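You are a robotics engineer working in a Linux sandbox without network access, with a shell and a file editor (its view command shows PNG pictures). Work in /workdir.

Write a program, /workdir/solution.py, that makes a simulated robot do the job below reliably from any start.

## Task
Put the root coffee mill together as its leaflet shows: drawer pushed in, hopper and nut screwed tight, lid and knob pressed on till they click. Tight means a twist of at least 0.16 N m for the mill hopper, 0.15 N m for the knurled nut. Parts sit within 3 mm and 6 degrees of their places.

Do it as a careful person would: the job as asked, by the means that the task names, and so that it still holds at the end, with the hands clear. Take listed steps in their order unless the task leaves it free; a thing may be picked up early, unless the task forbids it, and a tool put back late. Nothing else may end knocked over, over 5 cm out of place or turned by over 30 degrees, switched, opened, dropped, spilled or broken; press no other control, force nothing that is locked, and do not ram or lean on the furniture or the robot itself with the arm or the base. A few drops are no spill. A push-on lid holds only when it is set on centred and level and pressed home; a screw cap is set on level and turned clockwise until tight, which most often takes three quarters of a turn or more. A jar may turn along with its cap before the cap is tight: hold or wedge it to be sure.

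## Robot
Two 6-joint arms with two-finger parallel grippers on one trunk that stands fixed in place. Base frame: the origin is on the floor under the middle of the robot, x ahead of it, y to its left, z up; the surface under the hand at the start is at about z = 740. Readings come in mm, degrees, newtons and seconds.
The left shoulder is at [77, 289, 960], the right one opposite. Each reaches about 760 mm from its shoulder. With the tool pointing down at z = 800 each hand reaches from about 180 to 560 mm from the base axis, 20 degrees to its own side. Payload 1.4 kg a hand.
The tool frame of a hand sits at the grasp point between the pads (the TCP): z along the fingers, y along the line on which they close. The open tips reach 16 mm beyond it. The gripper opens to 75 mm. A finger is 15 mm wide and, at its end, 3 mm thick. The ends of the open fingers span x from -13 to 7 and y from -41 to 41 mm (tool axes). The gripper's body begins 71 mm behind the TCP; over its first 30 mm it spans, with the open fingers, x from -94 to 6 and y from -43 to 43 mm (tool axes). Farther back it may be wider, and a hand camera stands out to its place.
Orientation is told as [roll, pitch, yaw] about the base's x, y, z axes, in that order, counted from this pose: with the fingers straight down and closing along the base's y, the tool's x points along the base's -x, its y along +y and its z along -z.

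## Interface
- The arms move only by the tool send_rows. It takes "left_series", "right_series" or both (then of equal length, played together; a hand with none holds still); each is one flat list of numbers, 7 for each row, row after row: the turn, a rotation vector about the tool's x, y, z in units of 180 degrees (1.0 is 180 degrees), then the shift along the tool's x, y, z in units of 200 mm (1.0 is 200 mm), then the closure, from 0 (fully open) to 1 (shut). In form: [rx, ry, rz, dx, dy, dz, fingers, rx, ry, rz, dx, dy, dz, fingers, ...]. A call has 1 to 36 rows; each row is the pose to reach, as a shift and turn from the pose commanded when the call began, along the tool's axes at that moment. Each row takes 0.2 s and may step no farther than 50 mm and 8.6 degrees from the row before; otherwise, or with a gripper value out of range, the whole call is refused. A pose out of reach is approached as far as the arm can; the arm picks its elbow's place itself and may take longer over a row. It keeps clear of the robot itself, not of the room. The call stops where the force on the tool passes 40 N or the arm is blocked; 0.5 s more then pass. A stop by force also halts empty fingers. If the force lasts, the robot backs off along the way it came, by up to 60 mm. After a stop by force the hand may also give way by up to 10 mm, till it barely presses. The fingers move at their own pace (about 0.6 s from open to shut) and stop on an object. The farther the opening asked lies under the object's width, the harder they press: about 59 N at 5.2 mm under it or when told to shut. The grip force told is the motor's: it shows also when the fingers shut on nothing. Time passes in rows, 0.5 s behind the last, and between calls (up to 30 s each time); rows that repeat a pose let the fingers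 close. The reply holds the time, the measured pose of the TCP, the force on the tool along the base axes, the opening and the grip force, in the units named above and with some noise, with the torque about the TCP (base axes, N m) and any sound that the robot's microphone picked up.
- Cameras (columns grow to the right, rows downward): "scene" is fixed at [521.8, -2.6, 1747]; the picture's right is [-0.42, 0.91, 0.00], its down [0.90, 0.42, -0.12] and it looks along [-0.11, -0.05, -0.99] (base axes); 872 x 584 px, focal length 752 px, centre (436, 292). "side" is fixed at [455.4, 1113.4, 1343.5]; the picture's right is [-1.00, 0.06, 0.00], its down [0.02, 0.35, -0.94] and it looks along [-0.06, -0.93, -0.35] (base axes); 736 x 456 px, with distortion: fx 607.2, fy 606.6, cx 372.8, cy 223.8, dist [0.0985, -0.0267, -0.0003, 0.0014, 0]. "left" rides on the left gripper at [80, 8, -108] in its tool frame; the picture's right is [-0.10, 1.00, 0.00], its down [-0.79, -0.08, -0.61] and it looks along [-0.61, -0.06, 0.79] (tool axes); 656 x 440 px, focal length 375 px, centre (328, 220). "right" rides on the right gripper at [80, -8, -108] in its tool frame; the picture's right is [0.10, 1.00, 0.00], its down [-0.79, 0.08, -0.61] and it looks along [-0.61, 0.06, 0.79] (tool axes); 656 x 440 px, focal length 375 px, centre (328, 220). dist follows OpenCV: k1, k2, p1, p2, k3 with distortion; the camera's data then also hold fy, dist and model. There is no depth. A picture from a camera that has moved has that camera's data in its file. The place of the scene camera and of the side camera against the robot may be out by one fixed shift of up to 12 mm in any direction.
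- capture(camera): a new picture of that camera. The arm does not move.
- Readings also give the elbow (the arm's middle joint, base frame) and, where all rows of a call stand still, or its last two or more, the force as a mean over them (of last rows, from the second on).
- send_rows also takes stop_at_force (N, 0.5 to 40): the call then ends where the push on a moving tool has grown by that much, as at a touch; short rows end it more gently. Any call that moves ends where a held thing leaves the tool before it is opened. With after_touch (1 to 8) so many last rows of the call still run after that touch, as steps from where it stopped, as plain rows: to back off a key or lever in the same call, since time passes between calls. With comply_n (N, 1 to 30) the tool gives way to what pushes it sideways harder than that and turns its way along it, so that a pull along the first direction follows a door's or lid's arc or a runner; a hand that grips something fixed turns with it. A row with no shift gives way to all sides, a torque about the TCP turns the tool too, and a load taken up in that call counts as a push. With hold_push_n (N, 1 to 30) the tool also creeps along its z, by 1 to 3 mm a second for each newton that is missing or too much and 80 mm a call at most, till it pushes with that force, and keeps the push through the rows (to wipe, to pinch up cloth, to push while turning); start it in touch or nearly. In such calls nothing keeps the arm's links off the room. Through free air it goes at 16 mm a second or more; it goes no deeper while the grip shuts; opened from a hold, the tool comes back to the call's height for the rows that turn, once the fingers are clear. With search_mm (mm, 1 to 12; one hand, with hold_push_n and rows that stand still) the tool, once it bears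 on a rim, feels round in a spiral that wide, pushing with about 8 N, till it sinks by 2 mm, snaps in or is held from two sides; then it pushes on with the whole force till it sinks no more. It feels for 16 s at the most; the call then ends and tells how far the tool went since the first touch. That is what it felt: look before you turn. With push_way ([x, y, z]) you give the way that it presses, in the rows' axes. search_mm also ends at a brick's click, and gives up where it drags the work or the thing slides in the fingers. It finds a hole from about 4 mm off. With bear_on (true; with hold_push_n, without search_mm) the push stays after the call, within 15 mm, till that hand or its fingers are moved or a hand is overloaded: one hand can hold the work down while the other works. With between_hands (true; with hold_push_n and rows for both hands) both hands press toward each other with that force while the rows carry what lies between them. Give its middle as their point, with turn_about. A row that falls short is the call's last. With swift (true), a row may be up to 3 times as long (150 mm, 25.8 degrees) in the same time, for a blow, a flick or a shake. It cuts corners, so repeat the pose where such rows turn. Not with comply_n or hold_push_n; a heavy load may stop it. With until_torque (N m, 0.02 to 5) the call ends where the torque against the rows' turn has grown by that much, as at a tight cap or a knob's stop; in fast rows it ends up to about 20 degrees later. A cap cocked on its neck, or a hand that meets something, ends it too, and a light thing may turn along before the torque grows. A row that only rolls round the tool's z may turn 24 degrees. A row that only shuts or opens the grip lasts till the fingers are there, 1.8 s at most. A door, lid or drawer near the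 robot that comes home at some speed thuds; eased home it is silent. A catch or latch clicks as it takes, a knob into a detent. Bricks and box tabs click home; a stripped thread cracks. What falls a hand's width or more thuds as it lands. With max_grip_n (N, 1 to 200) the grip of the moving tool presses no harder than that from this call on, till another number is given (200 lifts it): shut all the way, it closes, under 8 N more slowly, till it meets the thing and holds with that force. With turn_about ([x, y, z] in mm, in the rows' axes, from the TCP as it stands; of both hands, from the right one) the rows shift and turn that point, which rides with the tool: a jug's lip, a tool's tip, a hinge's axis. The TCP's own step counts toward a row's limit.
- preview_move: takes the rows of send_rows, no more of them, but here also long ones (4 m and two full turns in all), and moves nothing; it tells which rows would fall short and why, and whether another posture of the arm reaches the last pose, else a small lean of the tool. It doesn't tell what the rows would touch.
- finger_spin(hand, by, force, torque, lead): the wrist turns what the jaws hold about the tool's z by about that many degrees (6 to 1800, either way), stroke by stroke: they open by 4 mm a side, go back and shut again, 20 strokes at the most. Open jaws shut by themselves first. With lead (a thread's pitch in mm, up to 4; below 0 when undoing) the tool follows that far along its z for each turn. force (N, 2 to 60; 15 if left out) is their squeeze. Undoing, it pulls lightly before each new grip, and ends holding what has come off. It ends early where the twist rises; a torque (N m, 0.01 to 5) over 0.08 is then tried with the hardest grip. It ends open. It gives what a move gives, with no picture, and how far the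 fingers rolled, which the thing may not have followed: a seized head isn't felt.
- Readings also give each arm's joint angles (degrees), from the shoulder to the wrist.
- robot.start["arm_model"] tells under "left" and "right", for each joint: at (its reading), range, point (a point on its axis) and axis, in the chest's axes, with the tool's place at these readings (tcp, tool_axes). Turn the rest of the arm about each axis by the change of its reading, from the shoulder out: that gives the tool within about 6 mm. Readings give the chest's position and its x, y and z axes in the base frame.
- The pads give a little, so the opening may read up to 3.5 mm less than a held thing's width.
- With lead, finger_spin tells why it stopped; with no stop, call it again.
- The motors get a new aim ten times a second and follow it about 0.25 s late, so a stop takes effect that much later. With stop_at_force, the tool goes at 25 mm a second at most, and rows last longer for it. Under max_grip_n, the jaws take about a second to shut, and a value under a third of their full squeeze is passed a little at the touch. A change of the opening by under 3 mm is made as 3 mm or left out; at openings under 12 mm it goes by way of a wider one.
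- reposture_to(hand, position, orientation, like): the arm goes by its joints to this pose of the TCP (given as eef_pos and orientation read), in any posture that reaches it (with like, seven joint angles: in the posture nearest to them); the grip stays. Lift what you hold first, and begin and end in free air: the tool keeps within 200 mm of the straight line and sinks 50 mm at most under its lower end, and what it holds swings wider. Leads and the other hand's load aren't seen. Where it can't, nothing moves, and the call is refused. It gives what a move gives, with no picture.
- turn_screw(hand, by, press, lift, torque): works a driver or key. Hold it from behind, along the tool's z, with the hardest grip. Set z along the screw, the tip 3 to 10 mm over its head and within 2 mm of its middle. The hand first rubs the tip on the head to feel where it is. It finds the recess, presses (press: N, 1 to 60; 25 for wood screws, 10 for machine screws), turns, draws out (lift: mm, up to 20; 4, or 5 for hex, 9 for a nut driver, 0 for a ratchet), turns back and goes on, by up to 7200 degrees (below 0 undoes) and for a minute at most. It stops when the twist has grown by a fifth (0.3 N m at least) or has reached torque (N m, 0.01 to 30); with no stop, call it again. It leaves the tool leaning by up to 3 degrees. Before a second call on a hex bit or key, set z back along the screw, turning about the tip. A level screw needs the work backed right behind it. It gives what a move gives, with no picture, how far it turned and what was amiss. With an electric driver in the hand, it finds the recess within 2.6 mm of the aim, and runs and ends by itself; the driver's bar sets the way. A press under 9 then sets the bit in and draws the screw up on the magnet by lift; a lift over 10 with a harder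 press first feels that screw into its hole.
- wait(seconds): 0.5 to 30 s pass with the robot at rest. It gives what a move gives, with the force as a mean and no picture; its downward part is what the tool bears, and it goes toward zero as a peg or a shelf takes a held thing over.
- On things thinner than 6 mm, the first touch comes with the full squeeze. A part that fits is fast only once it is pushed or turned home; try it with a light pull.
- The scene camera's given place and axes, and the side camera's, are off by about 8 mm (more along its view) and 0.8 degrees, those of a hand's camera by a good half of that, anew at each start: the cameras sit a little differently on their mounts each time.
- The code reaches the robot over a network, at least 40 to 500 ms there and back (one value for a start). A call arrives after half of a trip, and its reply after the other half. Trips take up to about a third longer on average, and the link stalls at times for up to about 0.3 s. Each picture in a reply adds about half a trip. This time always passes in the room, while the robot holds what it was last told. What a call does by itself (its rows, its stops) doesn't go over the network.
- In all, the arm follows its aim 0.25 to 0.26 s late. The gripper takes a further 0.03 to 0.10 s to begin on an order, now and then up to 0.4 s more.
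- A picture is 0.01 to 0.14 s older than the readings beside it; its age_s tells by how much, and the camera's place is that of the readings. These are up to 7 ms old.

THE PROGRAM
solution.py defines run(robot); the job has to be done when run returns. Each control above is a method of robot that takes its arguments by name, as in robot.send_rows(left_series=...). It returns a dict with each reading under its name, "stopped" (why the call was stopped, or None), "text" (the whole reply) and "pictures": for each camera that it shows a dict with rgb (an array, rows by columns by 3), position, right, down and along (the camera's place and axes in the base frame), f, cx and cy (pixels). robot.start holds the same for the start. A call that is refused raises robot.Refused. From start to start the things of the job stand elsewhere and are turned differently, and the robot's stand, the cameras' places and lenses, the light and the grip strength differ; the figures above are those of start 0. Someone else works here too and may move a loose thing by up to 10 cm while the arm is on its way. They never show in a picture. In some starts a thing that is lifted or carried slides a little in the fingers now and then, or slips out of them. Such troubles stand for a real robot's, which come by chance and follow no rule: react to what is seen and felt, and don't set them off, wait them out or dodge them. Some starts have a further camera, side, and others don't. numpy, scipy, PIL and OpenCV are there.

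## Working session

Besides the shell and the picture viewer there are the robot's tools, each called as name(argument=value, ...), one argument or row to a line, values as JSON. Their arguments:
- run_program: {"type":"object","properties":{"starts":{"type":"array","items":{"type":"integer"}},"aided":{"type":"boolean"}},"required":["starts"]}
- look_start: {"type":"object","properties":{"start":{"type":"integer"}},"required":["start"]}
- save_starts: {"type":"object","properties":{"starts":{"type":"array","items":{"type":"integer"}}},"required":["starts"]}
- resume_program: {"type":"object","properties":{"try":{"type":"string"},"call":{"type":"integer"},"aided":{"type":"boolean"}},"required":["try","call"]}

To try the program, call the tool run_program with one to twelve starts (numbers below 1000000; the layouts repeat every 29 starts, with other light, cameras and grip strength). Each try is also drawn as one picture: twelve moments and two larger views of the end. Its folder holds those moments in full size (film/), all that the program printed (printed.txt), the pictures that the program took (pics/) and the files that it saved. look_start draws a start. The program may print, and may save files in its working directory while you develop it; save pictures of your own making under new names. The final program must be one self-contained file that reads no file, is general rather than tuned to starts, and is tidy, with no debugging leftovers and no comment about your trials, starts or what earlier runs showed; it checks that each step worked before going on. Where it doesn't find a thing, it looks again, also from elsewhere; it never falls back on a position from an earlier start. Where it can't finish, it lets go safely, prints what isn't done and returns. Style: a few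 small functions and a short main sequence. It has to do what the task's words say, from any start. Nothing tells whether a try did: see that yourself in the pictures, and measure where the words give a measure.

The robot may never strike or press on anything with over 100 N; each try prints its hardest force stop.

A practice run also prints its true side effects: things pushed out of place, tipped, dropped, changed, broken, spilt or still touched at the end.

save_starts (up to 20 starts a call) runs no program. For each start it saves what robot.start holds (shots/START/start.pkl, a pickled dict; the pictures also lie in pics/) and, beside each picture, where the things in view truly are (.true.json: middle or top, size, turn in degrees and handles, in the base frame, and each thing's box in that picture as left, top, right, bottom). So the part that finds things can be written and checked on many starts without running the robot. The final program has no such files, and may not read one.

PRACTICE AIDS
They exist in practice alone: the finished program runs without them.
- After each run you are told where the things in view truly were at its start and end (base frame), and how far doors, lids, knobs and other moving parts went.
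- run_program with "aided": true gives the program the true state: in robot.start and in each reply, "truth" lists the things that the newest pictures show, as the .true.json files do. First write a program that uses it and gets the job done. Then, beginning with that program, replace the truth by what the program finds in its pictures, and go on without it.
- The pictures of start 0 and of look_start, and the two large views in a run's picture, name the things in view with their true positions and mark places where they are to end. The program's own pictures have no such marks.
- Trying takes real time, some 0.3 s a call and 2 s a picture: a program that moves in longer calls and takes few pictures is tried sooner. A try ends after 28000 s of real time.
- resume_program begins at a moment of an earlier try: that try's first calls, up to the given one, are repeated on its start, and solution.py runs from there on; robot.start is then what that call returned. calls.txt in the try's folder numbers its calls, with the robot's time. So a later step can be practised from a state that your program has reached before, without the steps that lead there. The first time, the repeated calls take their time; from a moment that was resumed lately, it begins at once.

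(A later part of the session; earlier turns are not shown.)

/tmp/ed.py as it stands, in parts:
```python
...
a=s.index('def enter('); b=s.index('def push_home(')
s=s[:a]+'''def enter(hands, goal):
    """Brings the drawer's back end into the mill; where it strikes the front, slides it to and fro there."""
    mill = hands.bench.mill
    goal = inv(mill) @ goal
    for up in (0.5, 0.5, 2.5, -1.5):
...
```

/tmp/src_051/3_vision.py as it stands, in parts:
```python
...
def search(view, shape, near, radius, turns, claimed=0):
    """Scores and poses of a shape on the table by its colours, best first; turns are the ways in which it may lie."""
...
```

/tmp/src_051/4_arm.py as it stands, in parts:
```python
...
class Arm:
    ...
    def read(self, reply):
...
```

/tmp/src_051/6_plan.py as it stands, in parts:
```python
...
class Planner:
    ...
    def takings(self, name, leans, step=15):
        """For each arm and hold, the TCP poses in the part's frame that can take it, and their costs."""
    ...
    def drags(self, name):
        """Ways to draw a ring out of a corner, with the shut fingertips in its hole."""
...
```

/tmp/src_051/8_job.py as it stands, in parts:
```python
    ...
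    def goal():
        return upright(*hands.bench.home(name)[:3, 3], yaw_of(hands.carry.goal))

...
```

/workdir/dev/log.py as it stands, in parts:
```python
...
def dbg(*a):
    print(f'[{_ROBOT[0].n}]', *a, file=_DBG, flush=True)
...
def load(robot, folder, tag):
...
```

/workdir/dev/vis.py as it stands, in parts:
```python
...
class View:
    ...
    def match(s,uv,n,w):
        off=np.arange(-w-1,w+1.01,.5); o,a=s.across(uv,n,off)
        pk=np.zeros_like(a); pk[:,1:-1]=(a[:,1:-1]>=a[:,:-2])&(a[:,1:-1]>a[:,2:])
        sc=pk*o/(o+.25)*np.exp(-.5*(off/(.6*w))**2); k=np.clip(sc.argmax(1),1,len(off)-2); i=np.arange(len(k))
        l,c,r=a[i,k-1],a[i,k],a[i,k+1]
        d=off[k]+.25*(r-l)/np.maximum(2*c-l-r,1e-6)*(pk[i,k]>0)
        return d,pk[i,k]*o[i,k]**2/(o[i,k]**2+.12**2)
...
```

View /tmp/a.png

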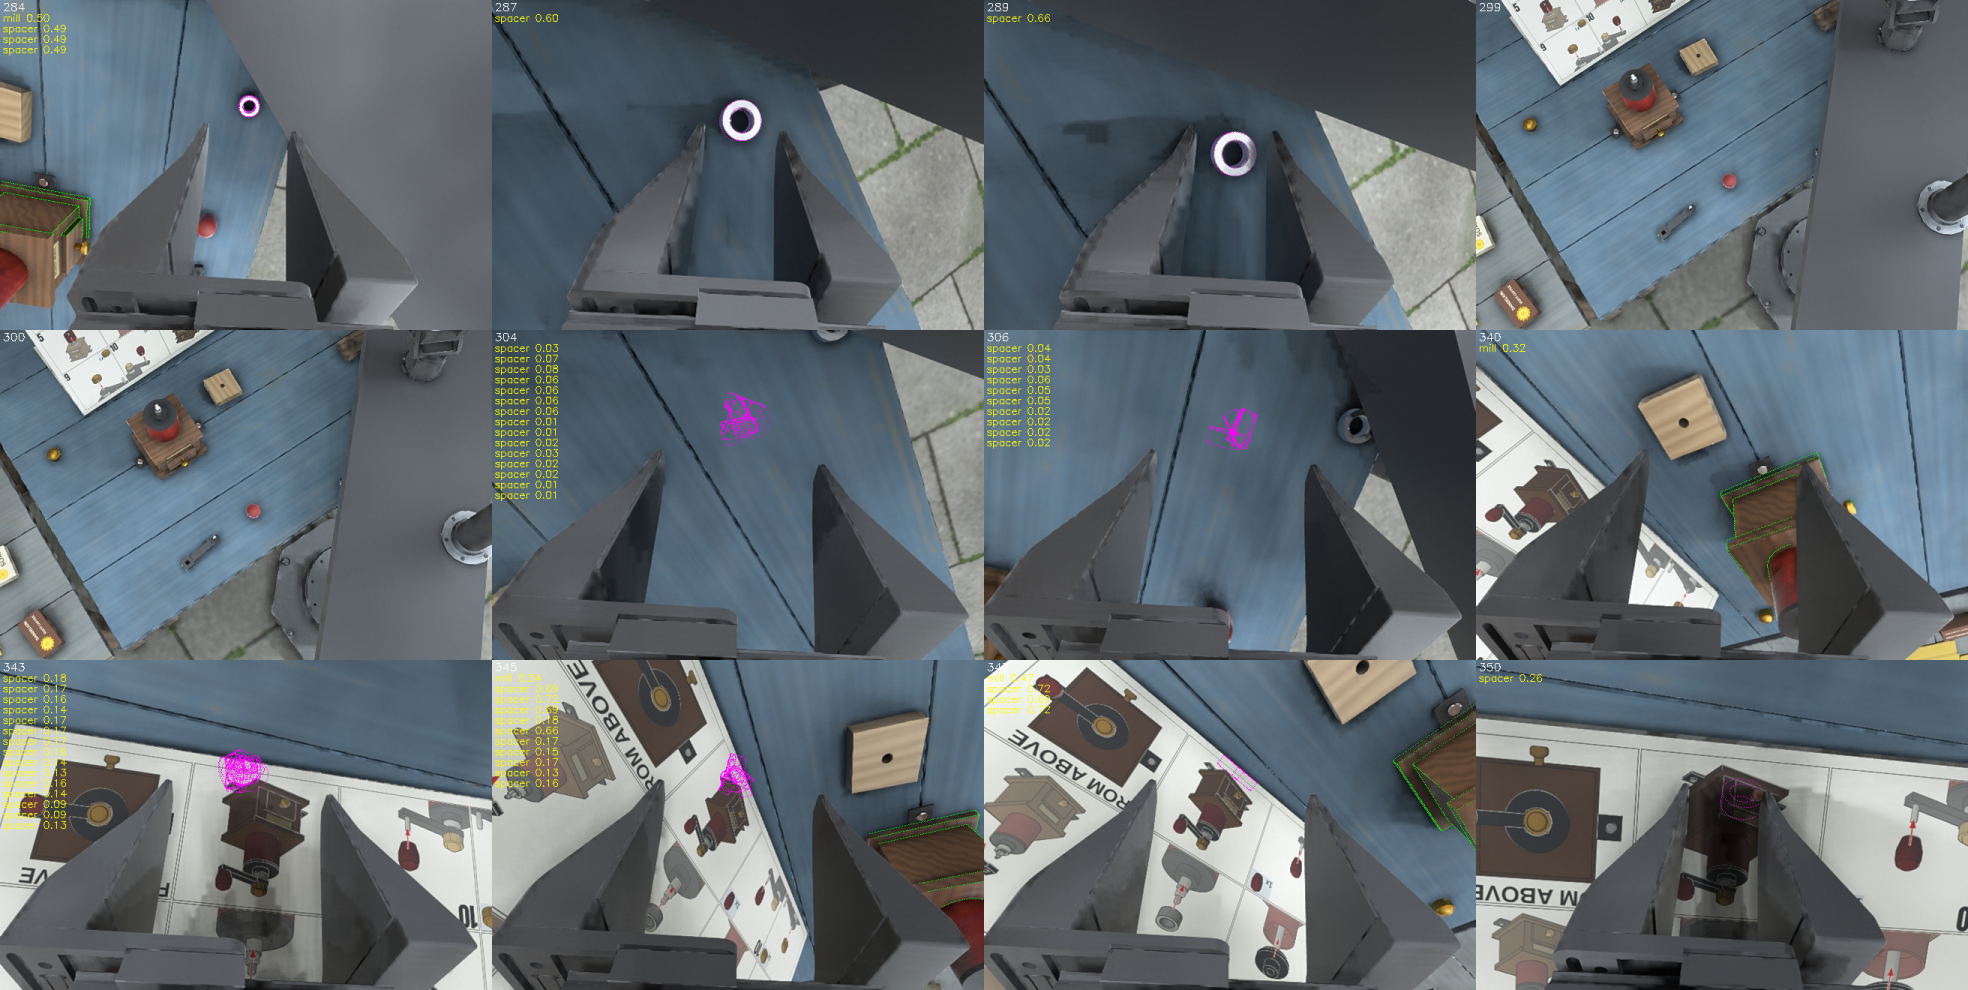

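```bash
cd /workdir; python3 - <<'E'
import sys; sys.path.insert(0,'dev'); import rd
L=rd.load('runs/051_start194',False)
for n in range(284,297):
    if L[n][0]!='capture': print(n,L[n][0],L[n][2]['right_finger_gap'],L[n][2]['right_eef_pos'],L[n][2]['right_orientation'],L[n][2]['right_contact_force'],L[n][2]['right_joint angles'])
E
awk '/STEP set_on spacer/{p=1} p' runs/050_start165/dbg.txt | head -24 | cut -c1-150; cat src/2_shapes.py | sed -n 130,212p
```

```text
285 send_rows 36.2 [169.0, -105.6, 936.6] [2.8, 10.6, 54.0] [-1.5, -1.0, 0.0] [57.5, 9.4, 0.0, 107.2, 73.9, 86.5, 3.5]
286 send_rows 36.2 [196.4, -95.7, 776.6] [19.3, 30.5, 22.6] [0.1, 0.0, -0.4] [36.8, 43.8, 0.0, 110.3, 51.1, 64.0, 13.5]
288 send_rows 36.2 [177.3, -97.0, 762.3] [19.4, 31.2, 22.5] [-0.9, -0.4, -0.4] [38.5, 44.6, 0.0, 114.6, 46.0, 63.0, 15.3]
290 send_rows 36.2 [183.3, -92.0, 759.8] [19.9, 29.7, 22.5] [-2.3, -1.6, 1.6] [38.5, 44.6, 0.0, 114.0, 44.8, 62.9, 15.6]
291 send_rows 36.2 [181.2, -93.4, 760.3] [19.7, 30.3, 22.5] [-1.0, -1.0, 0.0] [38.5, 44.8, 0.0, 113.9, 45.4, 62.9, 15.5]
292 send_rows 36.2 [181.8, -93.3, 759.2] [19.8, 30.2, 22.6] [0.4, -0.4, 0.1] [38.5, 45.0, 0.0, 113.8, 45.3, 62.9, 15.4]
293 send_rows 36.2 [181.7, -93.5, 760.1] [19.8, 30.1, 22.6] [-2.2, -2.4, 0.3] [38.5, 44.7, 0.0, 114.0, 45.2, 63.0, 15.3]
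294 send_rows 0.0 [180.8, -92.9, 762.2] [20.0, 30.6, 22.6] [-1.7, -1.3, 2.2] [38.5, 44.7, 0.0, 113.8, 45.9, 62.6, 15.3]
295 send_rows 14.0 [181.1, -93.1, 762.2] [20.0, 30.6, 22.6] [1.4, 0.7, 0.6] [38.4, 44.7, 0.0, 113.8, 45.9, 62.7, 15.4]
296 send_rows 14.0 [200.9, -95.1, 791.3] [19.4, 31.2, 22.1] [-0.8, 0.1, -1.1] [36.1, 42.4, 0.0, 108.8, 54.7, 63.8, 13.4]
[259] t=816 STEP set_on spacer
[259] CARRY spacer left pitch -35 -35 cost 19.5 tip 2 ('aside', array([350.2, -64.5]), 0)
[261]   follow r 98 miss [-0.6  0.4  1.6] 
[263]   follow l 135 miss [ 0.9  0.1 -0. ] 
[264]   fit mill s=0.00 n=0 d=[0. 0. 0. 0. 0. 0.]
[264]   fit spacer s=0.60 n=153 d=[ 1.   1.5  0.   0.  -0.  -0. ]
[264]   fit spacer s=0.60 n=153 d=[-2.9 -1.2  0.   0.  -0.  -0. ]
[264]   fit spacer s=0.62 n=153 d=[ 0.5  0.5  0.9  0.  -0.1  0.1]
[264] t=853 descend
[267]   follow l 119 miss [ 0.7 -0.6  3.9] 
[268]   fit mill s=0.00 n=0 d=[0. 0. 0. 0. 0. 0.]
[268]   fit spacer s=0.60 n=155 d=[ 0.4 -0.4  6.7 -0.5  0.1  0. ]
[269]   follow l 6 miss [ 1.2 -0.  -0.2] 
[270]   fit mill s=0.00 n=0 d=[0. 0. 0. 0. 0. 0.]
[270]   fit spacer s=0.71 n=156 d=[-0.5 -1.2  1.2 -0.1 -0.6 -0.4]
[271]   follow l 0 miss [0.  0.1 0.8] 
[271] t=873 take
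[273]   follow l 7 miss [-2.1  0.  -3.6] 
[273] t=878 put_down
[274]   follow l 12 miss [0.5 1.2 0.6] 
[275]   follow l 20 miss [-2.   0.3 -5. ] 
[276]   follow l 2 miss [-0.4 -0.5 -1.2] contact
[279]   follow l 3 miss [ 0.5 -0.5  1.3] 
[279] CARRY spacer right pitch 23 23 cost 0.8 tip 2 SEAT
        local = apply(inv(pose), points)
        rays = apply(inv(pose), [eye]) - local + 1e-7
        for solid in shape:
            result |= solid.hides(local, rays)
    return result


def outline(shape, eye):
    """Edge points of a shape with their directions; seams between flush boxes are left out."""
    boxes = [solid for solid in shape if isinstance(solid, Box)]
    found = [edge for solid in shape if not isinstance(solid, Box) for edge in solid.edges(eye)]
    if boxes:
        edges = np.vstack([edge for box in boxes for edge in box.edges(eye)])
        a, b = np.roll(edges[:, 3:], 1, 1) * 0.05, np.roll(edges[:, 3:], 2, 1) * 0.05
        filled = sum(np.any([box.holds(edges[:, :3] + step) for box in boxes], 0).astype(int)
                     for step in (a + b, a - b, b - a, -a - b))
        found.append(edges[filled % 2 == 1])
    return np.vstack(found)


BODY = [Box('wood', (-53.9, 53.9), (-53.9, 53.9), (0, 7.6)), Box('wood', (-44, 44), (-26, 26), (7.6, 11.2)),
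        Box('wood', (-44, 44), (-44, -26), (7.6, 70.4)), Box('wood', (-44, 44), (26, 44), (7.6, 70.4)),
        Box('wood', (-44, -34), (-26, 26), (11.2, 45.2)), Box('wood', (-44, 44), (-26, 26), (45.2, 70.4)),
        Box('wood', (44, 44.2), (-25.3, 25.3), (52, 63.7)), Box('wood', (-50, 50), (-50, 50), (70.4, 80)),
        Round('steel', (80, 87.9), (23.05, 23.05), 'th', 19.2)]
LUGS = [Box('iron', (-11, 11), (-75, -53), (0, 2)), Box('iron', (-11, 11), (53, 75), (0, 2))]
BLOCK = [Box('wood', (-28, 28), (-28, 28), (0, 16.7))]
LEAFLET, LEAFLET_LEAN = [Box('paper', (-150, 0), (-210, 210), (0, 320))], spin('y', -34)
TRUNK = [Box('dark', (-410, 410), (-100, 140), (0, 153)), *(Round('dark', (153, 280), (58, 58), x=x) for x in (-300, 300))]
TRUNK_POSE = upright(60, 0, yaw=90)
PARKED_ARMS = [Box('dark', y, (-170, 60), (150, 560)) for y in ((-720, -230), (230, 720))]
PIN = 65.5    # from the spindle to the crank's pin
TEETH = 18    # of the burr
SHAPES = {
    'drawer': [Box('wood', (-49, 25.2), (-25, -21.5), (0, 30)), Box('wood', (-49, 25.2), (21.5, 25), (0, 30)),
               Box('wood', (-49, -45.2), (-21.5, 21.5), (0, 30)), Box('wood', (-45.2, 25.2), (-21.5, 21.5), (0, 3.5)),
               Box('wood', (25.2, 31.7), (-29, 29), (0, 35.6)), Round('gold', (13, 23), (6.5, 6.5), x=42)],
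    'spindle': [Round('steel', (0, 16.4), (4, 4), 'b'), Round('steel', (16.4, 34), (12.3, 7.3), 'bt'),
                Round('steel', (34, 89.3), (6, 6), 'bt'), Box('steel', (-3.6, 3.6), (-3.6, 3.6), (89.3, 95.4)),
                Round('steel', (96.2, 102.3), (2.9, 2.9), 'b'), Round('steel', (102.3, 103.5), (2.9, 2), 't')],
    'burr': [Round('iron', (0, 15.6), (18.7, 18.7), 'bthu', 14.9)],
    'hopper': [Round('red', (0, 20), (29, 29), 'bu', 23.3), Round('red', (20, 50), (29, 29), 'th', 26)],
    'lid': [Round('iron', (0, 4.7), (25.6, 25.6), 'bu', 22), Round('iron', (4.7, 8.7), (29, 29), 'btu', 6.3),
            Round('iron', (8.7, 17.7), (13, 13), 'bth', 6.3)],
    'spacer': [Round('steel', (0, 9), (11.1, 11.1), 'bthu', 7.1)],
    'crank': [Box('iron', (-10, -3.85), (-10, 10), (0, 7.8)), Box('iron', (3.85, 10), (-10, 10), (0, 7.8)),
              Box('iron', (-3.85, 3.85), (-10, -3.85), (0, 7.8)), Box('iron', (-3.85, 3.85), (3.85, 10), (0, 7.8)),
              Box('iron', (10, 74), (-6.2, 6.2), (0.9, 6.9)), Round('steel', (6.9, 22), (3, 3), 'b', x=PIN),
              Round('steel', (22, 25.5), (3, 2), 't', x=PIN)],
    'nut': [Round('gold', (0, 10.8), (12.4, 12.4), 'btu', 3.3), Round('gold', (10.8, 13), (8.9, 7.8), 'b'),
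            *lathe('gold', [(13, 7.8), (15.5, 5.6), (17, 1.5)])],
    'knob': [Round('red', (0, 6), (8.9, 10.7), 'bu', 3.3),
             *lathe('red', [(6, 10.7), (12, 12.5), (17, 12.85), (21, 12.3), (24, 11.7), (27, 9.5), (29.2, 3)])],
}

# One finger as the hand camera sees it, in tool axes, y counted from its pad.
FINGER = np.array([(-46, 2, -30), (-7.9, -0.3, 13.1), (4.6, 0.3, 16.2), (6, 2.6, 15.3), (5.9, 7.5, -11.8),
                   (6.2, 23.2, -50.3), (6.2, 24, -70), (6.2, 0, -70), (-60, 0, -45)])
RAIL = np.array([(x, y, z) for x in (7, -10) for y in (-70, 70) for z in (-56, -90)])
SHUT_HAND = [Box('dark', (-20, 7), (-7, 7), (-5, 16)), Box('dark', (-47, 7), (-16, 16), (-30, -5)),
             Box('dark', (-94, 7), (-25, 25), (-55, -30)), Box('dark', (-94, 7), (-47, 47), (-260, -55)),
             Box('dark', (7, 108), (-25, 25), (-140, -95))]
# Points within the forearm and within the motor that stands out before the wrist, and the room that they need.
FOREARM_POINTS, MOTOR_POINTS, LIMB_RADIUS = [(x, 0, 40) for x in range(90, 250, 30)], [(50, 0, 6), (75, 0, 6)], 38
MOUNT = {side: shift(79.85, 7.95 * sign, -108.2) @ spin('z', 90 + 5.6 * sign) @ spin('x', -37.72)
         for side, sign in (('left', 1), ('right', -1))}


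def fingers(gap):
    return [(FINGER + (0, gap / 2, 0)) * (1, sign, 1) for sign in (-1, 1)]


def hand_points(gap, mount, load=()):
    """Points on the hand and on its load in tool axes, and the room that each needs."""
    levels = np.array([-15, -7, 2, 12, 22, 32, 42, 52])
    front, thick = np.interp(levels, (-15, 30, 52), (-9, -47, -92)), np.interp(levels, (-15, 12, 52), (3.5, 7.5, 24))
    finger = [(x, sign * (gap / 2 + y), -z) for z, far, outer in zip(levels, front, thick) for sign in (-1, 1)
              for x in np.linspace(6, far, int(3 - far / 14)) for y in (0, outer)]
    palm = [(x, y, -71) for x in np.linspace(-94, 6, 7) for y in np.linspace(-45, 45, 7)]
    body = [circle(radius, z, -44, 12)[:, :3] for radius, z in ((45, -100), (35, -140), (50, -190), (50, -240))]
    stalk, camera = [(x, 0, -118) for x in range(0, 80, 10)], apply(mount, [(0, 0, -12)])
    groups = ([*finger, *load], 1.0), (np.vstack([palm, *body]), 4.0), (stalk, 10.0), (camera, 25.0)
    return np.vstack([group for group, _ in groups]), np.concatenate([[room] * len(group) for group, room in groups])
```

```bash
cd /workdir; cat > /tmp/t194.py <<'E'
import sys,time; sys.path.insert(0,'/workdir/dev'); import ck, numpy as np
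np.set_printoptions(precision=1,suppress=True)
for run in ('051_start194','050_start165'):
    G,h=ck.get(run,5); b=h.bench; P=h.planner
    print(run,b.loose['spacer'][:3,3],'trunk',b.trunk[:3,3],[a.errors for a in h.arms])
    for arm,hold,tools,cost in P.takings('spacer',G['FINE_LEANS'],4):
        T=b.loose['spacer']@tools; pitch=np.degrees(np.arcsin(-T[:,2,0])); tilt=np.degrees(np.arcsin(T[:,2,1]))
        print(arm.side,hold.aside,[(round(c,1),round(p),round(t)) for c,p,t in zip(cost[:4],pitch,tilt)],'level',[(round(c,1),round(p)) for c,p,t in zip(cost,pitch,tilt) if abs(t)<1][:2])
    t=time.time()
    for c in sorted(P.drags('spacer'),key=lambda c:c.cost)[:4]:
        T=b.loose['spacer']@c.tool; print('drag',c.arm.side,round(c.cost,1),c.goal[:2,3],round(np.degrees(np.arcsin(-T[2,0]))),round(np.degrees(np.arcsin(T[2,1]))))
    print(time.time()-t)
E
OMP_NUM_THREADS=1 python3 /tmp/t194.py; grep -h "CARRY" runs/04[5-9]*/dbg.txt runs/05*/dbg.txt | grep "pitch -" | awk '{print $3,$6}' | sort | uniq -c; grep -c "drag" runs/0[2-5]*/dbg.txt | grep -v ":0"
```

```text
051_start194 [ 199.5 -115.6  740. ] trunk [ 76.6 -16.7 737.6] [array([ -0.3,   0.1,   0.3,  -0.8,   3.2,  -1.6,  10.5, -10.9,   0.7]), array([ 0.5, -0.1,  0.7,  3.5, -2.4,  1.4, 30.9, -7.8, -1.9])]
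left 0.0 [(np.float64(49.3), -34, -12), (np.float64(69.5), -34, 12)] level []
right 0.0 [(np.float64(16.6), -34, 12), (np.float64(25.8), -34, -12), (np.float64(40.6), -32, 12), (np.float64(60.8), -35, 0)] level [(np.float64(60.8), -35)]
left -18 [(np.float64(56.4), -34, 12), (np.float64(66.0), -32, 12)] level []
right -18 [(np.float64(31.5), -34, 12), (np.float64(33.9), -35, 0), (np.float64(36.9), -32, 12), (np.float64(53.0), -29, 12)] level [(np.float64(33.9), -35)]
left 18 [(np.float64(44.9), -34, -12), (np.float64(52.2), -32, -12), (np.float64(71.4), -29, -12)] level []
right 18 [(np.float64(34.0), -34, -12), (np.float64(49.7), -32, -12), (np.float64(68.9), -29, -12), (np.float64(71.3), -35, 0)] level [(np.float64(71.3), -35)]
drag right 10.4 [ 249.5 -115.6] -4 36
drag right 10.4 [ 245.7 -134.7] -6 36
drag right 10.4 [245.7 -96.5] -2 36
drag left 10.4 [ 249.5 -115.6] 10 -36
49.136147022247314
050_start165 [196.1 -91.7 740. ] trunk [ 77.    7.6 736.2] [array([-0.2, -0.2,  0.2, -0.2,  3.2, -1.7, 10. , 10.5, -0.7]), array([ 0.8, -0.3,  1.2,  3. , -2.5,  1.6, 32.2, 14.2, -1.1])]
left 0.0 [(np.float64(12.8), -35, 0), (np.float64(24.9), -34, -12), (np.float64(44.6), -32, 0), (np.float64(45.0), -32, -12)] level [(np.float64(12.8), -35), (np.float64(44.6), -32)]
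right 0.0 [(np.float64(41.4), -34, 12), (np.float64(46.9), -34, -12)] level []
left -18 [(np.float64(23.1), -35, 0), (np.float64(42.8), -34, -12), (np.float64(52.1), -32, 0)] level [(np.float64(23.1), -35), (np.float64(52.1), -32)]
right -18 [(np.float64(53.8), -35, 0), (np.float64(58.3), -34, 12), (np.float64(73.9), -32, 12)] level [(np.float64(53.8), -35)]
left 18 [(np.float64(21.0), -35, 0), (np.float64(42.5), -34, -12), (np.float64(43.2), -32, 0), (np.float64(54.7), -32, -12)] level [(np.float64(21.0), -35), (np.float64(43.2), -32)]
right 18 [(np.float64(58.5), -34, -12), (np.float64(78.3), -32, -12)] level []
drag right 10.9 [246.1 -91.7] 8 36
drag left 11.0 [246.1 -91.7] 20 -36
drag right 11.2 [242.3 -72.6] 8 36
drag right 11.2 [ 242.3 -110.9] 8 36
43.65308594703674
      1 burr -17
      1 burr -22
      3 burr -30
      1 burr -32
      8 burr -35
      1 crank -12
      4 crank -22
      1 crank -25
      1 crank -30
      1 hopper -30
      1 knob -30
      3 lid -22
      1 spacer -22
      3 spacer -35
runs/039_start7/dbg.txt:1
runs/040_start7/dbg.txt:1
runs/041_start28/dbg.txt:1
runs/041_start7/dbg.txt:1
runs/045_start7/dbg.txt:1
runs/050_start152/dbg.txt:1
runs/050_start172/dbg.txt:1
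runs/051_start181/dbg.txt:1
```

```bash
cd /workdir; python3 - <<'E'
import glob,re
for f in sorted(glob.glob('runs/0[3-5]*/dbg.txt')):
    L=[l for l in open(f) if 'CARRY' in l or 'TROUBLE' in l or ' drag' in l or 'STEP' in l]
    for i,l in enumerate(L):
        m=re.search(r'CARRY (\w+) (\w+) pitch (\S+) (\S+) cost (\S+) tip (\S+) (.*)',l)
        if m and i+1<len(L) and (float(m[5])>12 and ('SEAT' in l or l.strip().endswith(' 0)')) or ' drag' in L[i+1]): print(f[5:-8],m[1],m[2][0],m[3],m[4],m[5],m[6],m[7][:22],'->',L[i+1].split(' ',1)[1].strip()[:50])
E
```

```text
032_start7 spacer r 53 53 30.9 2 ('aside', array([ 459. -> TROUBLE the right arm did not arrive: stopped in r
032_start7 spacer r 53 53 30.8 2 ('aside', array([483.7 -> TROUBLE the right arm did not arrive: out of reach
034_start7 spacer r 53 53 30.9 2 ('aside', array([459.7 -> TROUBLE the right hand is held up
034_start7 spacer r 53 53 30.9 2 ('aside', array([ 459. -> TROUBLE the right hand is held up
034_start7 spacer r 53 53 30.9 2 ('aside', array([ 459. -> TROUBLE the right hand is held up
034_start7 spacer r 53 53 26.8 2 ('aside', array([ 459. -> CARRY spacer right pitch 30 30 cost 2.3 tip 2 SEAT
035_start18 hopper r 63 63 12.3 35 ('aside', array([366.3 -> TROUBLE the right arm did not arrive: stopped in r
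035_start7 spacer r 55 55 36.0 2 ('aside', array([ 459. -> TROUBLE the fingers missed the spacer
036_start26 spindle r 8 -80 13.4 8 SEAT -> TROUBLE the spindle has shifted in the fingers
036_start26 spindle r 15 -78 17.5 4 SEAT -> TROUBLE the spindle has shifted in the fingers
037_start14 nut l 50 50 18.0 4 ('aside', array([331.5 -> CARRY nut right pitch 30 30 cost 2.1 tip 4 SEAT
037_start18 hopper r 63 63 14.8 35 ('aside', array([390.3 -> TROUBLE the right hand is held up
037_start18 hopper r 63 63 14.8 35 ('aside', array([414.3 -> TROUBLE the right arm did not arrive: out of reach
037_start18 hopper r 63 63 17.3 35 ('aside', array([438.3 -> CARRY hopper right pitch 23 23 cost 1.1 tip 22 SEA
037_start7 spacer r 53 53 142.6 2 ('aside', array([411.7 -> CARRY spacer right pitch 53 53 cost 113.5 tip 2 ('
037_start7 spacer r 53 53 113.5 2 ('aside', array([ 435. -> CARRY spacer right pitch 53 53 cost 115.2 tip 2 ('
037_start7 spacer r 53 53 115.2 2 ('aside', array([ 459. -> TROUBLE the fingers missed the spacer
038_start18 hopper r 63 63 14.6 35 ('aside', array([ 414. -> CARRY spindle right pitch 23 23 cost 1.0 tip 55 SE
038_start20 spacer r -35 -35 14.6 2 ('aside', array([ 311. -> TROUBLE the right arm did not arrive: out of reach
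038_start20 spacer r -35 -35 26.4 2 ('aside', array([ 311. -> TROUBLE the right arm did not arrive: out of reach
038_start20 spacer r -35 -35 31.1 2 ('aside', array([ 335. -> TROUBLE the right arm did not arrive: out of reach
038_start28 drawer r 53 53 15.8 16 ('aside', array([ 444. -> CARRY drawer right pitch 53 53 cost 14.4 tip 16 ('
038_start28 drawer r 53 53 14.4 16 ('aside', array([ 444. -> CARRY drawer right pitch 53 53 cost 14.7 tip 16 ('
038_start28 drawer r 53 53 14.7 16 ('aside', array([ 444. -> CARRY drawer right pitch 53 53 cost 14.5 tip 16 ('
038_start28 drawer r 53 53 14.5 16 ('aside', array([ 444. -> CARRY drawer right pitch 53 53 cost 14.5 tip 16 ('
038_start28 drawer r 53 53 14.5 16 ('aside', array([ 444. -> CARRY drawer right pitch 53 53 cost 14.6 tip 16 ('
038_start28 drawer r 53 53 14.6 16 ('aside', array([ 444. -> CARRY drawer right pitch 53 53 cost 14.5 tip 16 ('
038_start28 drawer r 53 53 14.5 16 ('aside', array([ 444. -> CARRY drawer right pitch 53 53 cost 14.6 tip 16 ('
038_start28 drawer r 53 53 14.6 16 ('aside', array([ 444. -> CARRY drawer right pitch 53 53 cost 14.6 tip 16 ('
038_start28 drawer r 53 53 14.6 16 ('aside', array([ 444. -> CARRY drawer right pitch 53 53 cost 14.6 tip 16 ('
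038_start28 drawer r 53 53 14.6 16 ('aside', array([ 444. -> CARRY drawer right pitch 53 53 cost 14.5 tip 16 ('
038_start28 drawer r 53 53 14.5 16 ('aside', array([ 444. -> CARRY drawer right pitch 53 53 cost 14.6 tip 16 ('
038_start28 drawer r 53 53 14.6 16 ('aside', array([ 444. -> TROUBLE the way for the drawer could not be cleare
038_start28 drawer r 53 53 14.6 16 ('aside', array([ 444. -> CARRY drawer right pitch 53 53 cost 14.4 tip 16 ('
038_start28 drawer r 53 53 14.4 16 ('aside', array([ 444. -> CARRY drawer right pitch 53 53 cost 14.3 tip 16 ('
038_start28 drawer r 53 53 14.3 16 ('aside', array([ 444. -> CARRY drawer right pitch 53 53 cost 14.4 tip 16 ('
038_start28 drawer r 53 53 14.4 16 ('aside', array([ 444. -> CARRY drawer right pitch 53 53 cost 14.6 tip 16 ('
038_start28 drawer r 53 53 14.6 16 ('aside', array([ 444. -> CARRY drawer right pitch 53 53 cost 14.5 tip 16 ('
038_start28 drawer r 53 53 14.5 16 ('aside', array([ 444. -> CARRY drawer right pitch 53 53 cost 14.6 tip 16 ('
038_start28 drawer r 53 53 14.6 16 ('aside', array([ 444. -> CARRY drawer right pitch 53 53 cost 14.5 tip 16 ('
038_start28 drawer r 53 53 14.5 16 ('aside', array([ 444. -> CARRY drawer right pitch 53 53 cost 14.5 tip 16 ('
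038_start28 drawer r 53 53 14.5 16 ('aside', array([ 444. -> CARRY drawer right pitch 53 53 cost 14.7 tip 16 ('
038_start28 drawer r 53 53 14.7 16 ('aside', array([ 444. -> CARRY drawer right pitch 53 53 cost 14.7 tip 16 ('
038_start28 drawer r 53 53 14.7 16 ('aside', array([ 444. -> CARRY drawer right pitch 53 53 cost 14.7 tip 16 ('
038_start28 drawer r 53 53 14.7 16 ('aside', array([ 444. -> TROUBLE the way for the drawer could not be cleare
038_start28 drawer r 53 53 14.7 16 ('aside', array([ 444. -> CARRY drawer right pitch 53 53 cost 14.7 tip 16 ('
038_start28 drawer r 53 53 14.7 16 ('aside', array([ 444. -> CARRY drawer right pitch 53 53 cost 14.5 tip 16 ('
038_start28 drawer r 53 53 14.5 16 ('aside', array([ 444. -> CARRY drawer right pitch 53 53 cost 14.7 tip 16 ('
038_start28 drawer r 53 53 14.7 16 ('aside', array([ 444. -> CARRY drawer right pitch 53 53 cost 14.5 tip 16 ('
038_start28 drawer r 53 53 14.5 16 ('aside', array([ 444. -> CARRY drawer right pitch 53 53 cost 14.5 tip 16 ('
038_start28 drawer r 53 53 14.5 16 ('aside', array([ 444. -> CARRY drawer right pitch 53 53 cost 14.4 tip 16 ('
038_start28 drawer r 53 53 14.4 16 ('aside', array([ 444. -> CARRY drawer right pitch 53 53 cost 14.6 tip 16 ('
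038_start28 drawer r 53 53 14.6 16 ('aside', array([ 444. -> CARRY drawer right pitch 53 53 cost 14.6 tip 16 ('
038_start28 drawer r 53 53 14.6 16 ('aside', array([ 444. -> CARRY drawer right pitch 53 53 cost 14.4 tip 16 ('
038_start28 drawer r 53 53 14.4 16 ('aside', array([ 444. -> CARRY drawer right pitch 53 53 cost 14.5 tip 16 ('
038_start28 drawer r 53 53 14.5 16 ('aside', array([ 444. -> CARRY drawer right pitch 53 53 cost 14.6 tip 16 ('
038_start28 drawer r 53 53 14.6 16 ('aside', array([ 444. -> TROUBLE the way for the drawer could not be cleare
038_start28 drawer r 53 53 14.6 16 ('aside', array([ 444. -> CARRY drawer right pitch 53 53 cost 14.7 tip 16 ('
038_start28 drawer r 53 53 14.7 16 ('aside', array([ 444. -> CARRY drawer right pitch 53 53 cost 14.6 tip 16 ('
038_start28 drawer r 53 53 14.6 16 ('aside', array([ 444. -> CARRY drawer right pitch 53 53 cost 14.7 tip 16 ('
038_start28 drawer r 53 53 14.7 16 ('aside', array([ 444. -> CARRY drawer right pitch 53 53 cost 14.7 tip 16 ('
038_start28 drawer r 53 53 14.7 16 ('aside', array([ 444. -> CARRY drawer right pitch 53 53 cost 14.7 tip 16 ('
038_start28 drawer r 53 53 14.7 16 ('aside', array([ 444. -> CARRY drawer right pitch 53 53 cost 14.6 tip 16 ('
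038_start28 drawer r 53 53 14.6 16 ('aside', array([ 444. -> CARRY drawer right pitch 53 53 cost 14.6 tip 16 ('
038_start28 drawer r 53 53 14.6 16 ('aside', array([ 444. -> CARRY drawer right pitch 53 53 cost 14.7 tip 16 ('
038_start28 drawer r 53 53 14.7 16 ('aside', array([ 444. -> CARRY drawer right pitch 53 53 cost 14.5 tip 16 ('
038_start28 drawer r 53 53 14.5 16 ('aside', array([ 444. -> CARRY drawer right pitch 53 53 cost 14.6 tip 16 ('
038_start28 drawer r 53 53 14.6 16 ('aside', array([ 444. -> CARRY drawer right pitch 53 53 cost 14.6 tip 16 ('
038_start28 drawer r 53 53 14.6 16 ('aside', array([ 444. -> TROUBLE the way for the drawer could not be cleare
038_start28 drawer r 53 53 14.4 16 ('aside', array([ 444. -> CARRY drawer right pitch 53 53 cost 14.6 tip 16 ('
038_start28 drawer r 53 53 14.6 16 ('aside', array([ 444. -> CARRY drawer right pitch 53 53 cost 14.5 tip 16 ('
038_start28 drawer r 53 53 14.5 16 ('aside', array([ 444. -> CARRY drawer right pitch 53 53 cost 14.7 tip 16 ('
038_start28 drawer r 53 53 14.7 16 ('aside', array([ 444. -> CARRY drawer right pitch 53 53 cost 14.5 tip 16 ('
038_start28 drawer r 53 53 14.5 16 ('aside', array([ 444. -> CARRY drawer right pitch 53 53 cost 14.5 tip 16 ('
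038_start7 spacer r 53 53 142.3 2 ('aside', array([387.7 -> TROUBLE the fingers missed the spacer
039_start7 spacer r 45 45 34.9 6 ('aside', array([ 662. -> CARRY spacer right pitch 48 48 cost 53.3 tip 6 ('a
039_start7 spacer r 48 48 53.3 6 ('aside', array([ 661. -> t=981 drag
039_start7 spacer r 50 50 19.5 2 ('aside', array([435.7 -> TROUBLE the right arm did not arrive: stopped in r
040_start7 spacer r 45 45 34.9 6 ('aside', array([ 662. -> CARRY spacer right pitch 48 48 cost 53.0 tip 6 ('a
040_start7 spacer r 48 48 53.0 6 ('aside', array([ 663. -> t=978 drag
040_start7 spacer r 50 50 19.2 2 ('aside', array([435.7 -> TROUBLE the right arm did not arrive: stopped in r
041_start13 knob r 50 50 13.9 11 ('aside', array([ 485. -> CARRY knob right pitch 23 23 cost 1.0 tip 11 SEAT
041_start20 spacer r -35 -35 17.5 2 ('aside', array([ 335. -> CARRY spacer right pitch 23 23 cost 0.8 tip 2 SEAT
041_start20 nut r 48 48 13.1 4 ('aside', array([ 503. -> CARRY nut right pitch 23 23 cost 0.9 tip 4 SEAT
041_start28 drawer r 55 55 17.4 16 ('aside', array([ 467. -> CARRY knob right pitch 8 8 cost 3.2 tip 11 ('aside
041_start28 hopper r 60 60 21.8 42 ('aside', array([ 730. -> t=886 drag
041_start7 spacer r 50 50 51.3 6 ('aside', array([ 663. -> TROUBLE the right hand is held up
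041_start7 spacer r 43 43 21.9 6 ('aside', array([ 657. -> CARRY spacer right pitch 43 43 cost 21.3 tip 6 ('a
041_start7 spacer r 43 43 21.3 6 ('aside', array([ 656. -> t=1134 drag
041_start7 spacer r 48 48 16.0 2 ('aside', array([435.9 -> CARRY spacer right pitch 38 38 cost 2.4 tip 2 SEAT
045_start20 spacer r -35 -35 15.0 2 ('aside', array([ 335. -> CARRY spacer right pitch 23 23 cost 0.8 tip 2 SEAT
045_start20 nut r 48 48 13.8 4 ('aside', array([455.1 -> TROUBLE the right hand is held up
045_start20 nut r 48 48 12.9 4 ('aside', array([455.1 -> CARRY nut right pitch 23 23 cost 0.9 tip 4 SEAT
045_start7 spacer r 50 50 51.4 6 ('aside', array([ 663. -> t=1018 drag
045_start7 spacer r 45 45 14.1 2 ('aside', array([ 411. -> CARRY spacer right pitch 38 38 cost 2.4 tip 2 SEAT
045_start72 nut l 50 50 16.5 4 ('aside', array([482.8 -> CARRY nut right pitch 30 30 cost 2.4 tip 4 SEAT
045_start76 hopper r 63 63 15.6 35 ('aside', array([ 412. -> CARRY spindle right pitch 23 23 cost 1.0 tip 55 SE
046_start35 drawer l 50 50 12.7 16 ('aside', array([467.5 -> CARRY drawer left pitch 8 8 cost 3.0 tip 26 SEAT
046_start64 drawer r 38 38 12.3 18 ('aside', array([ 378. -> CARRY drawer right pitch 0 0 cost 2.1 tip 26 SEAT
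047_start64 drawer r 38 38 12.3 18 ('aside', array([ 378. -> CARRY drawer right pitch 0 0 cost 2.1 tip 26 SEAT
049_start129 knob r 48 48 14.6 11 ('aside', array([ 412. -> CARRY knob right pitch 23 23 cost 0.9 tip 11 SEAT
050_start150 nut r 20 20 14.1 4 ('aside', array([ 428. -> CARRY spindle right pitch 23 23 cost 0.9 tip 55 SE
050_start151 drawer l 50 50 12.3 16 ('aside', array([468.6 -> CARRY drawer left pitch 8 8 cost 3.5 tip 26 SEAT
050_start152 spacer r 48 48 58.0 6 ('aside', array([ 668. -> t=885 drag
050_start152 spacer r 48 48 17.9 2 ('aside', array([ 443. -> TROUBLE the fingers missed the spacer
050_start152 spacer r 45 45 18.1 2 ('aside', array([491.4 -> CARRY spacer right pitch 38 38 cost 2.5 tip 2 SEAT
050_start159 nut l 50 50 26.3 4 sweep 18 ('aside', arr -> TROUBLE the fingers missed the nut
050_start159 nut r 48 48 24.7 4 sweep 18 ('aside', arr -> CARRY nut right pitch 30 30 cost 2.1 tip 4 SEAT
050_start161 burr r 45 45 12.6 7 ('aside', array([ 427. -> TROUBLE the fingers missed the burr
050_start161 burr r 48 48 13.1 7 ('aside', array([403.2 -> TROUBLE the fingers missed the burr
050_start161 burr r 48 48 16.2 7 ('aside', array([379.2 -> CARRY burr right pitch 15 15 cost 1.9 tip 7 SEAT
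050_start163 hopper r 63 63 15.4 35 ('aside', array([453.1 -> CARRY spindle right pitch 23 23 cost 1.0 tip 55 SE
050_start165 spacer l -35 -35 19.5 2 ('aside', array([350.2 -> CARRY spacer right pitch 23 23 cost 0.8 tip 2 SEAT
050_start172 burr r -30 -30 10.5 10 ('aside', array([ 226. -> t=672 drag
051_start179 nut r 18 18 19.0 2 ('aside', array([ 401. -> TROUBLE the right hand is held up
051_start179 nut r 18 18 17.8 4 ('aside', array([ 449. -> CARRY spindle right pitch 15 15 cost 0.9 tip 55 SE
051_start181 spacer r 48 48 55.2 6 ('aside', array([ 649. -> t=859 drag
051_start181 spacer r 48 48 17.8 2 ('aside', array([495.6 -> CARRY spacer right pitch 38 38 cost 2.5 tip 2 SEAT
051_start188 nut l 50 50 16.9 2 ('aside', array([414.  -> CARRY nut right pitch 30 30 cost 2.2 tip 4 SEAT
051_start194 spacer r -35 -35 24.6 2 ('aside', array([ 349. -> TROUBLE the fingers missed the spacer
```

```bash
cd /workdir; grep "^\[34[3-9]\]\|^\[35[01]\]\|^\[438\]" runs/051_start194/dbg.txt | grep -v "s=0.[01]" | cut -c1-120; python3 - <<'E'
import glob,re
# counts and supports of the winning fits in accepted EXAMs
for f in sorted(glob.glob('/workdir/runs/0[45]*/dbg.txt')):
    L=open(f).read().split('\n')
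    for i,l in enumerate(L):
        m=re.match(r'\[(\d+)\]\s+EXAM (\w+) True',l)
        if m:
            F=[re.search(r's=(\S+) n=(\d+)',x) for x in L[max(0,i-16):i] if x.startswith(f'[{m[1]}]   fit {m[2]}')]
            F=[(float(x[1]),int(x[2])) for x in F]
            if F:
                b=max(F,key=lambda x:(x[0]-.22)*x[1])
                if b[1]<110: print(f[14:-8],m[1],m[2],b)
E
```

```text
[344]   follow r 60 miss [-1.5 -0.3 -1.9] 
[345]   fit mill s=0.54 n=319 d=[ 0.7 -4.5  1.  -0.2 -0.5  0. ]
[345]   fit spacer s=0.69 n=140 d=[-1.  -1.3 -0.5 -4.6 -3.5  7.6]
[345]   fit spacer s=0.72 n=140 d=[-0.1 -0.2 -0.2  0.1 -1.  -5.2]
[345]   fit spacer s=0.69 n=140 d=[-0.2 -0.4  0.4 -4.6 -3.5  7.6]
[345]   fit spacer s=0.66 n=140 d=[  0.8   0.1   0.2   1.5  -1.2 -13.5]
[345]    EXAM spacer True [ 506.6 -355.7  751.1] -> [ 511.7 -345.1  751.6] tilt 82
[345] CARRY spacer right pitch 18 48 cost 17.3 tip 6 ('aside', array([466.8,  29.6]), 52)
[346]   follow r 29 miss [0.3 0.5 1.1] 
[347]   fit mill s=0.47 n=501 d=[-0.9 -0.   0.5 -0.4 -0.1  0.1]
[347]   fit spacer s=0.72 n=139 d=[ 0.1  1.2 -0.9 -6.7 -7.6 -0.2]
[347]   fit spacer s=0.69 n=140 d=[-1.4 -0.2 -1.  -6.7 -7.7 -0.3]
[347]   fit spacer s=0.72 n=139 d=[-0.  -0.  -0.  -0.  -0.1 -0. ]
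[347] t=1210 descend
[349]   follow r 48 miss [1.1 0.2 0.3] 
[350]   fit spacer s=0.26 n=127 d=[17.5 -1.3 16.1  2.   0.2  1.4]
[351]   follow r 0 miss [ 1.1 -0.7  0.7] 
[351] CARRY spacer right pitch 18 48 cost 15.0 tip 5 ('aside', array([443.2,  30. ]), 42)
[438]   fit mill s=0.44 n=290 d=[ 2.1  0.2 -0.7  0.6 -0.2 -0.3]
[438]   fit spacer s=0.65 n=139 d=[ -1.    1.2   0.7 -10.8  -9.    8. ]
[438]   fit spacer s=0.65 n=139 d=[ -1.6   0.1  -1.4 -10.8  -9.    8. ]
[438]   fit spacer s=0.68 n=140 d=[-0.   1.4  0.2 -4.6 -1.4  8.8]
[438]   fit spacer s=0.26 n=139 d=[ 0.4 -0.6  0.1  0.7  1.2  0.1]
[438]   fit spacer s=0.27 n=140 d=[ 0.6 -0.8 -0.   0.4  0.7 -1.1]
[438]   fit spacer s=0.80 n=139 d=[ 3.5 -2.2  0.4 -4.8 -1.3  7.8]
[438]    EXAM spacer True [ 467.1 -402.3  751.1] -> [ 470.6 -409.4  751.9] tilt 71
[438] CARRY spacer right pitch 53 42 cost 77.2 tip 6 ('aside', array([370.3, -67.2]), 81)
041_start13 37 knob (0.49, 57)
041_start13 362 knob (0.4, 99)
045_start74 581 knob (0.69, 43)
049_start126 536 knob (0.69, 43)
049_start142 572 knob (0.56, 104)
049_start142 616 knob (0.72, 59)
049_start142 641 knob (0.79, 44)
051_start190 262 knob (0.62, 56)
051_start194 29 knob (0.79, 44)
```

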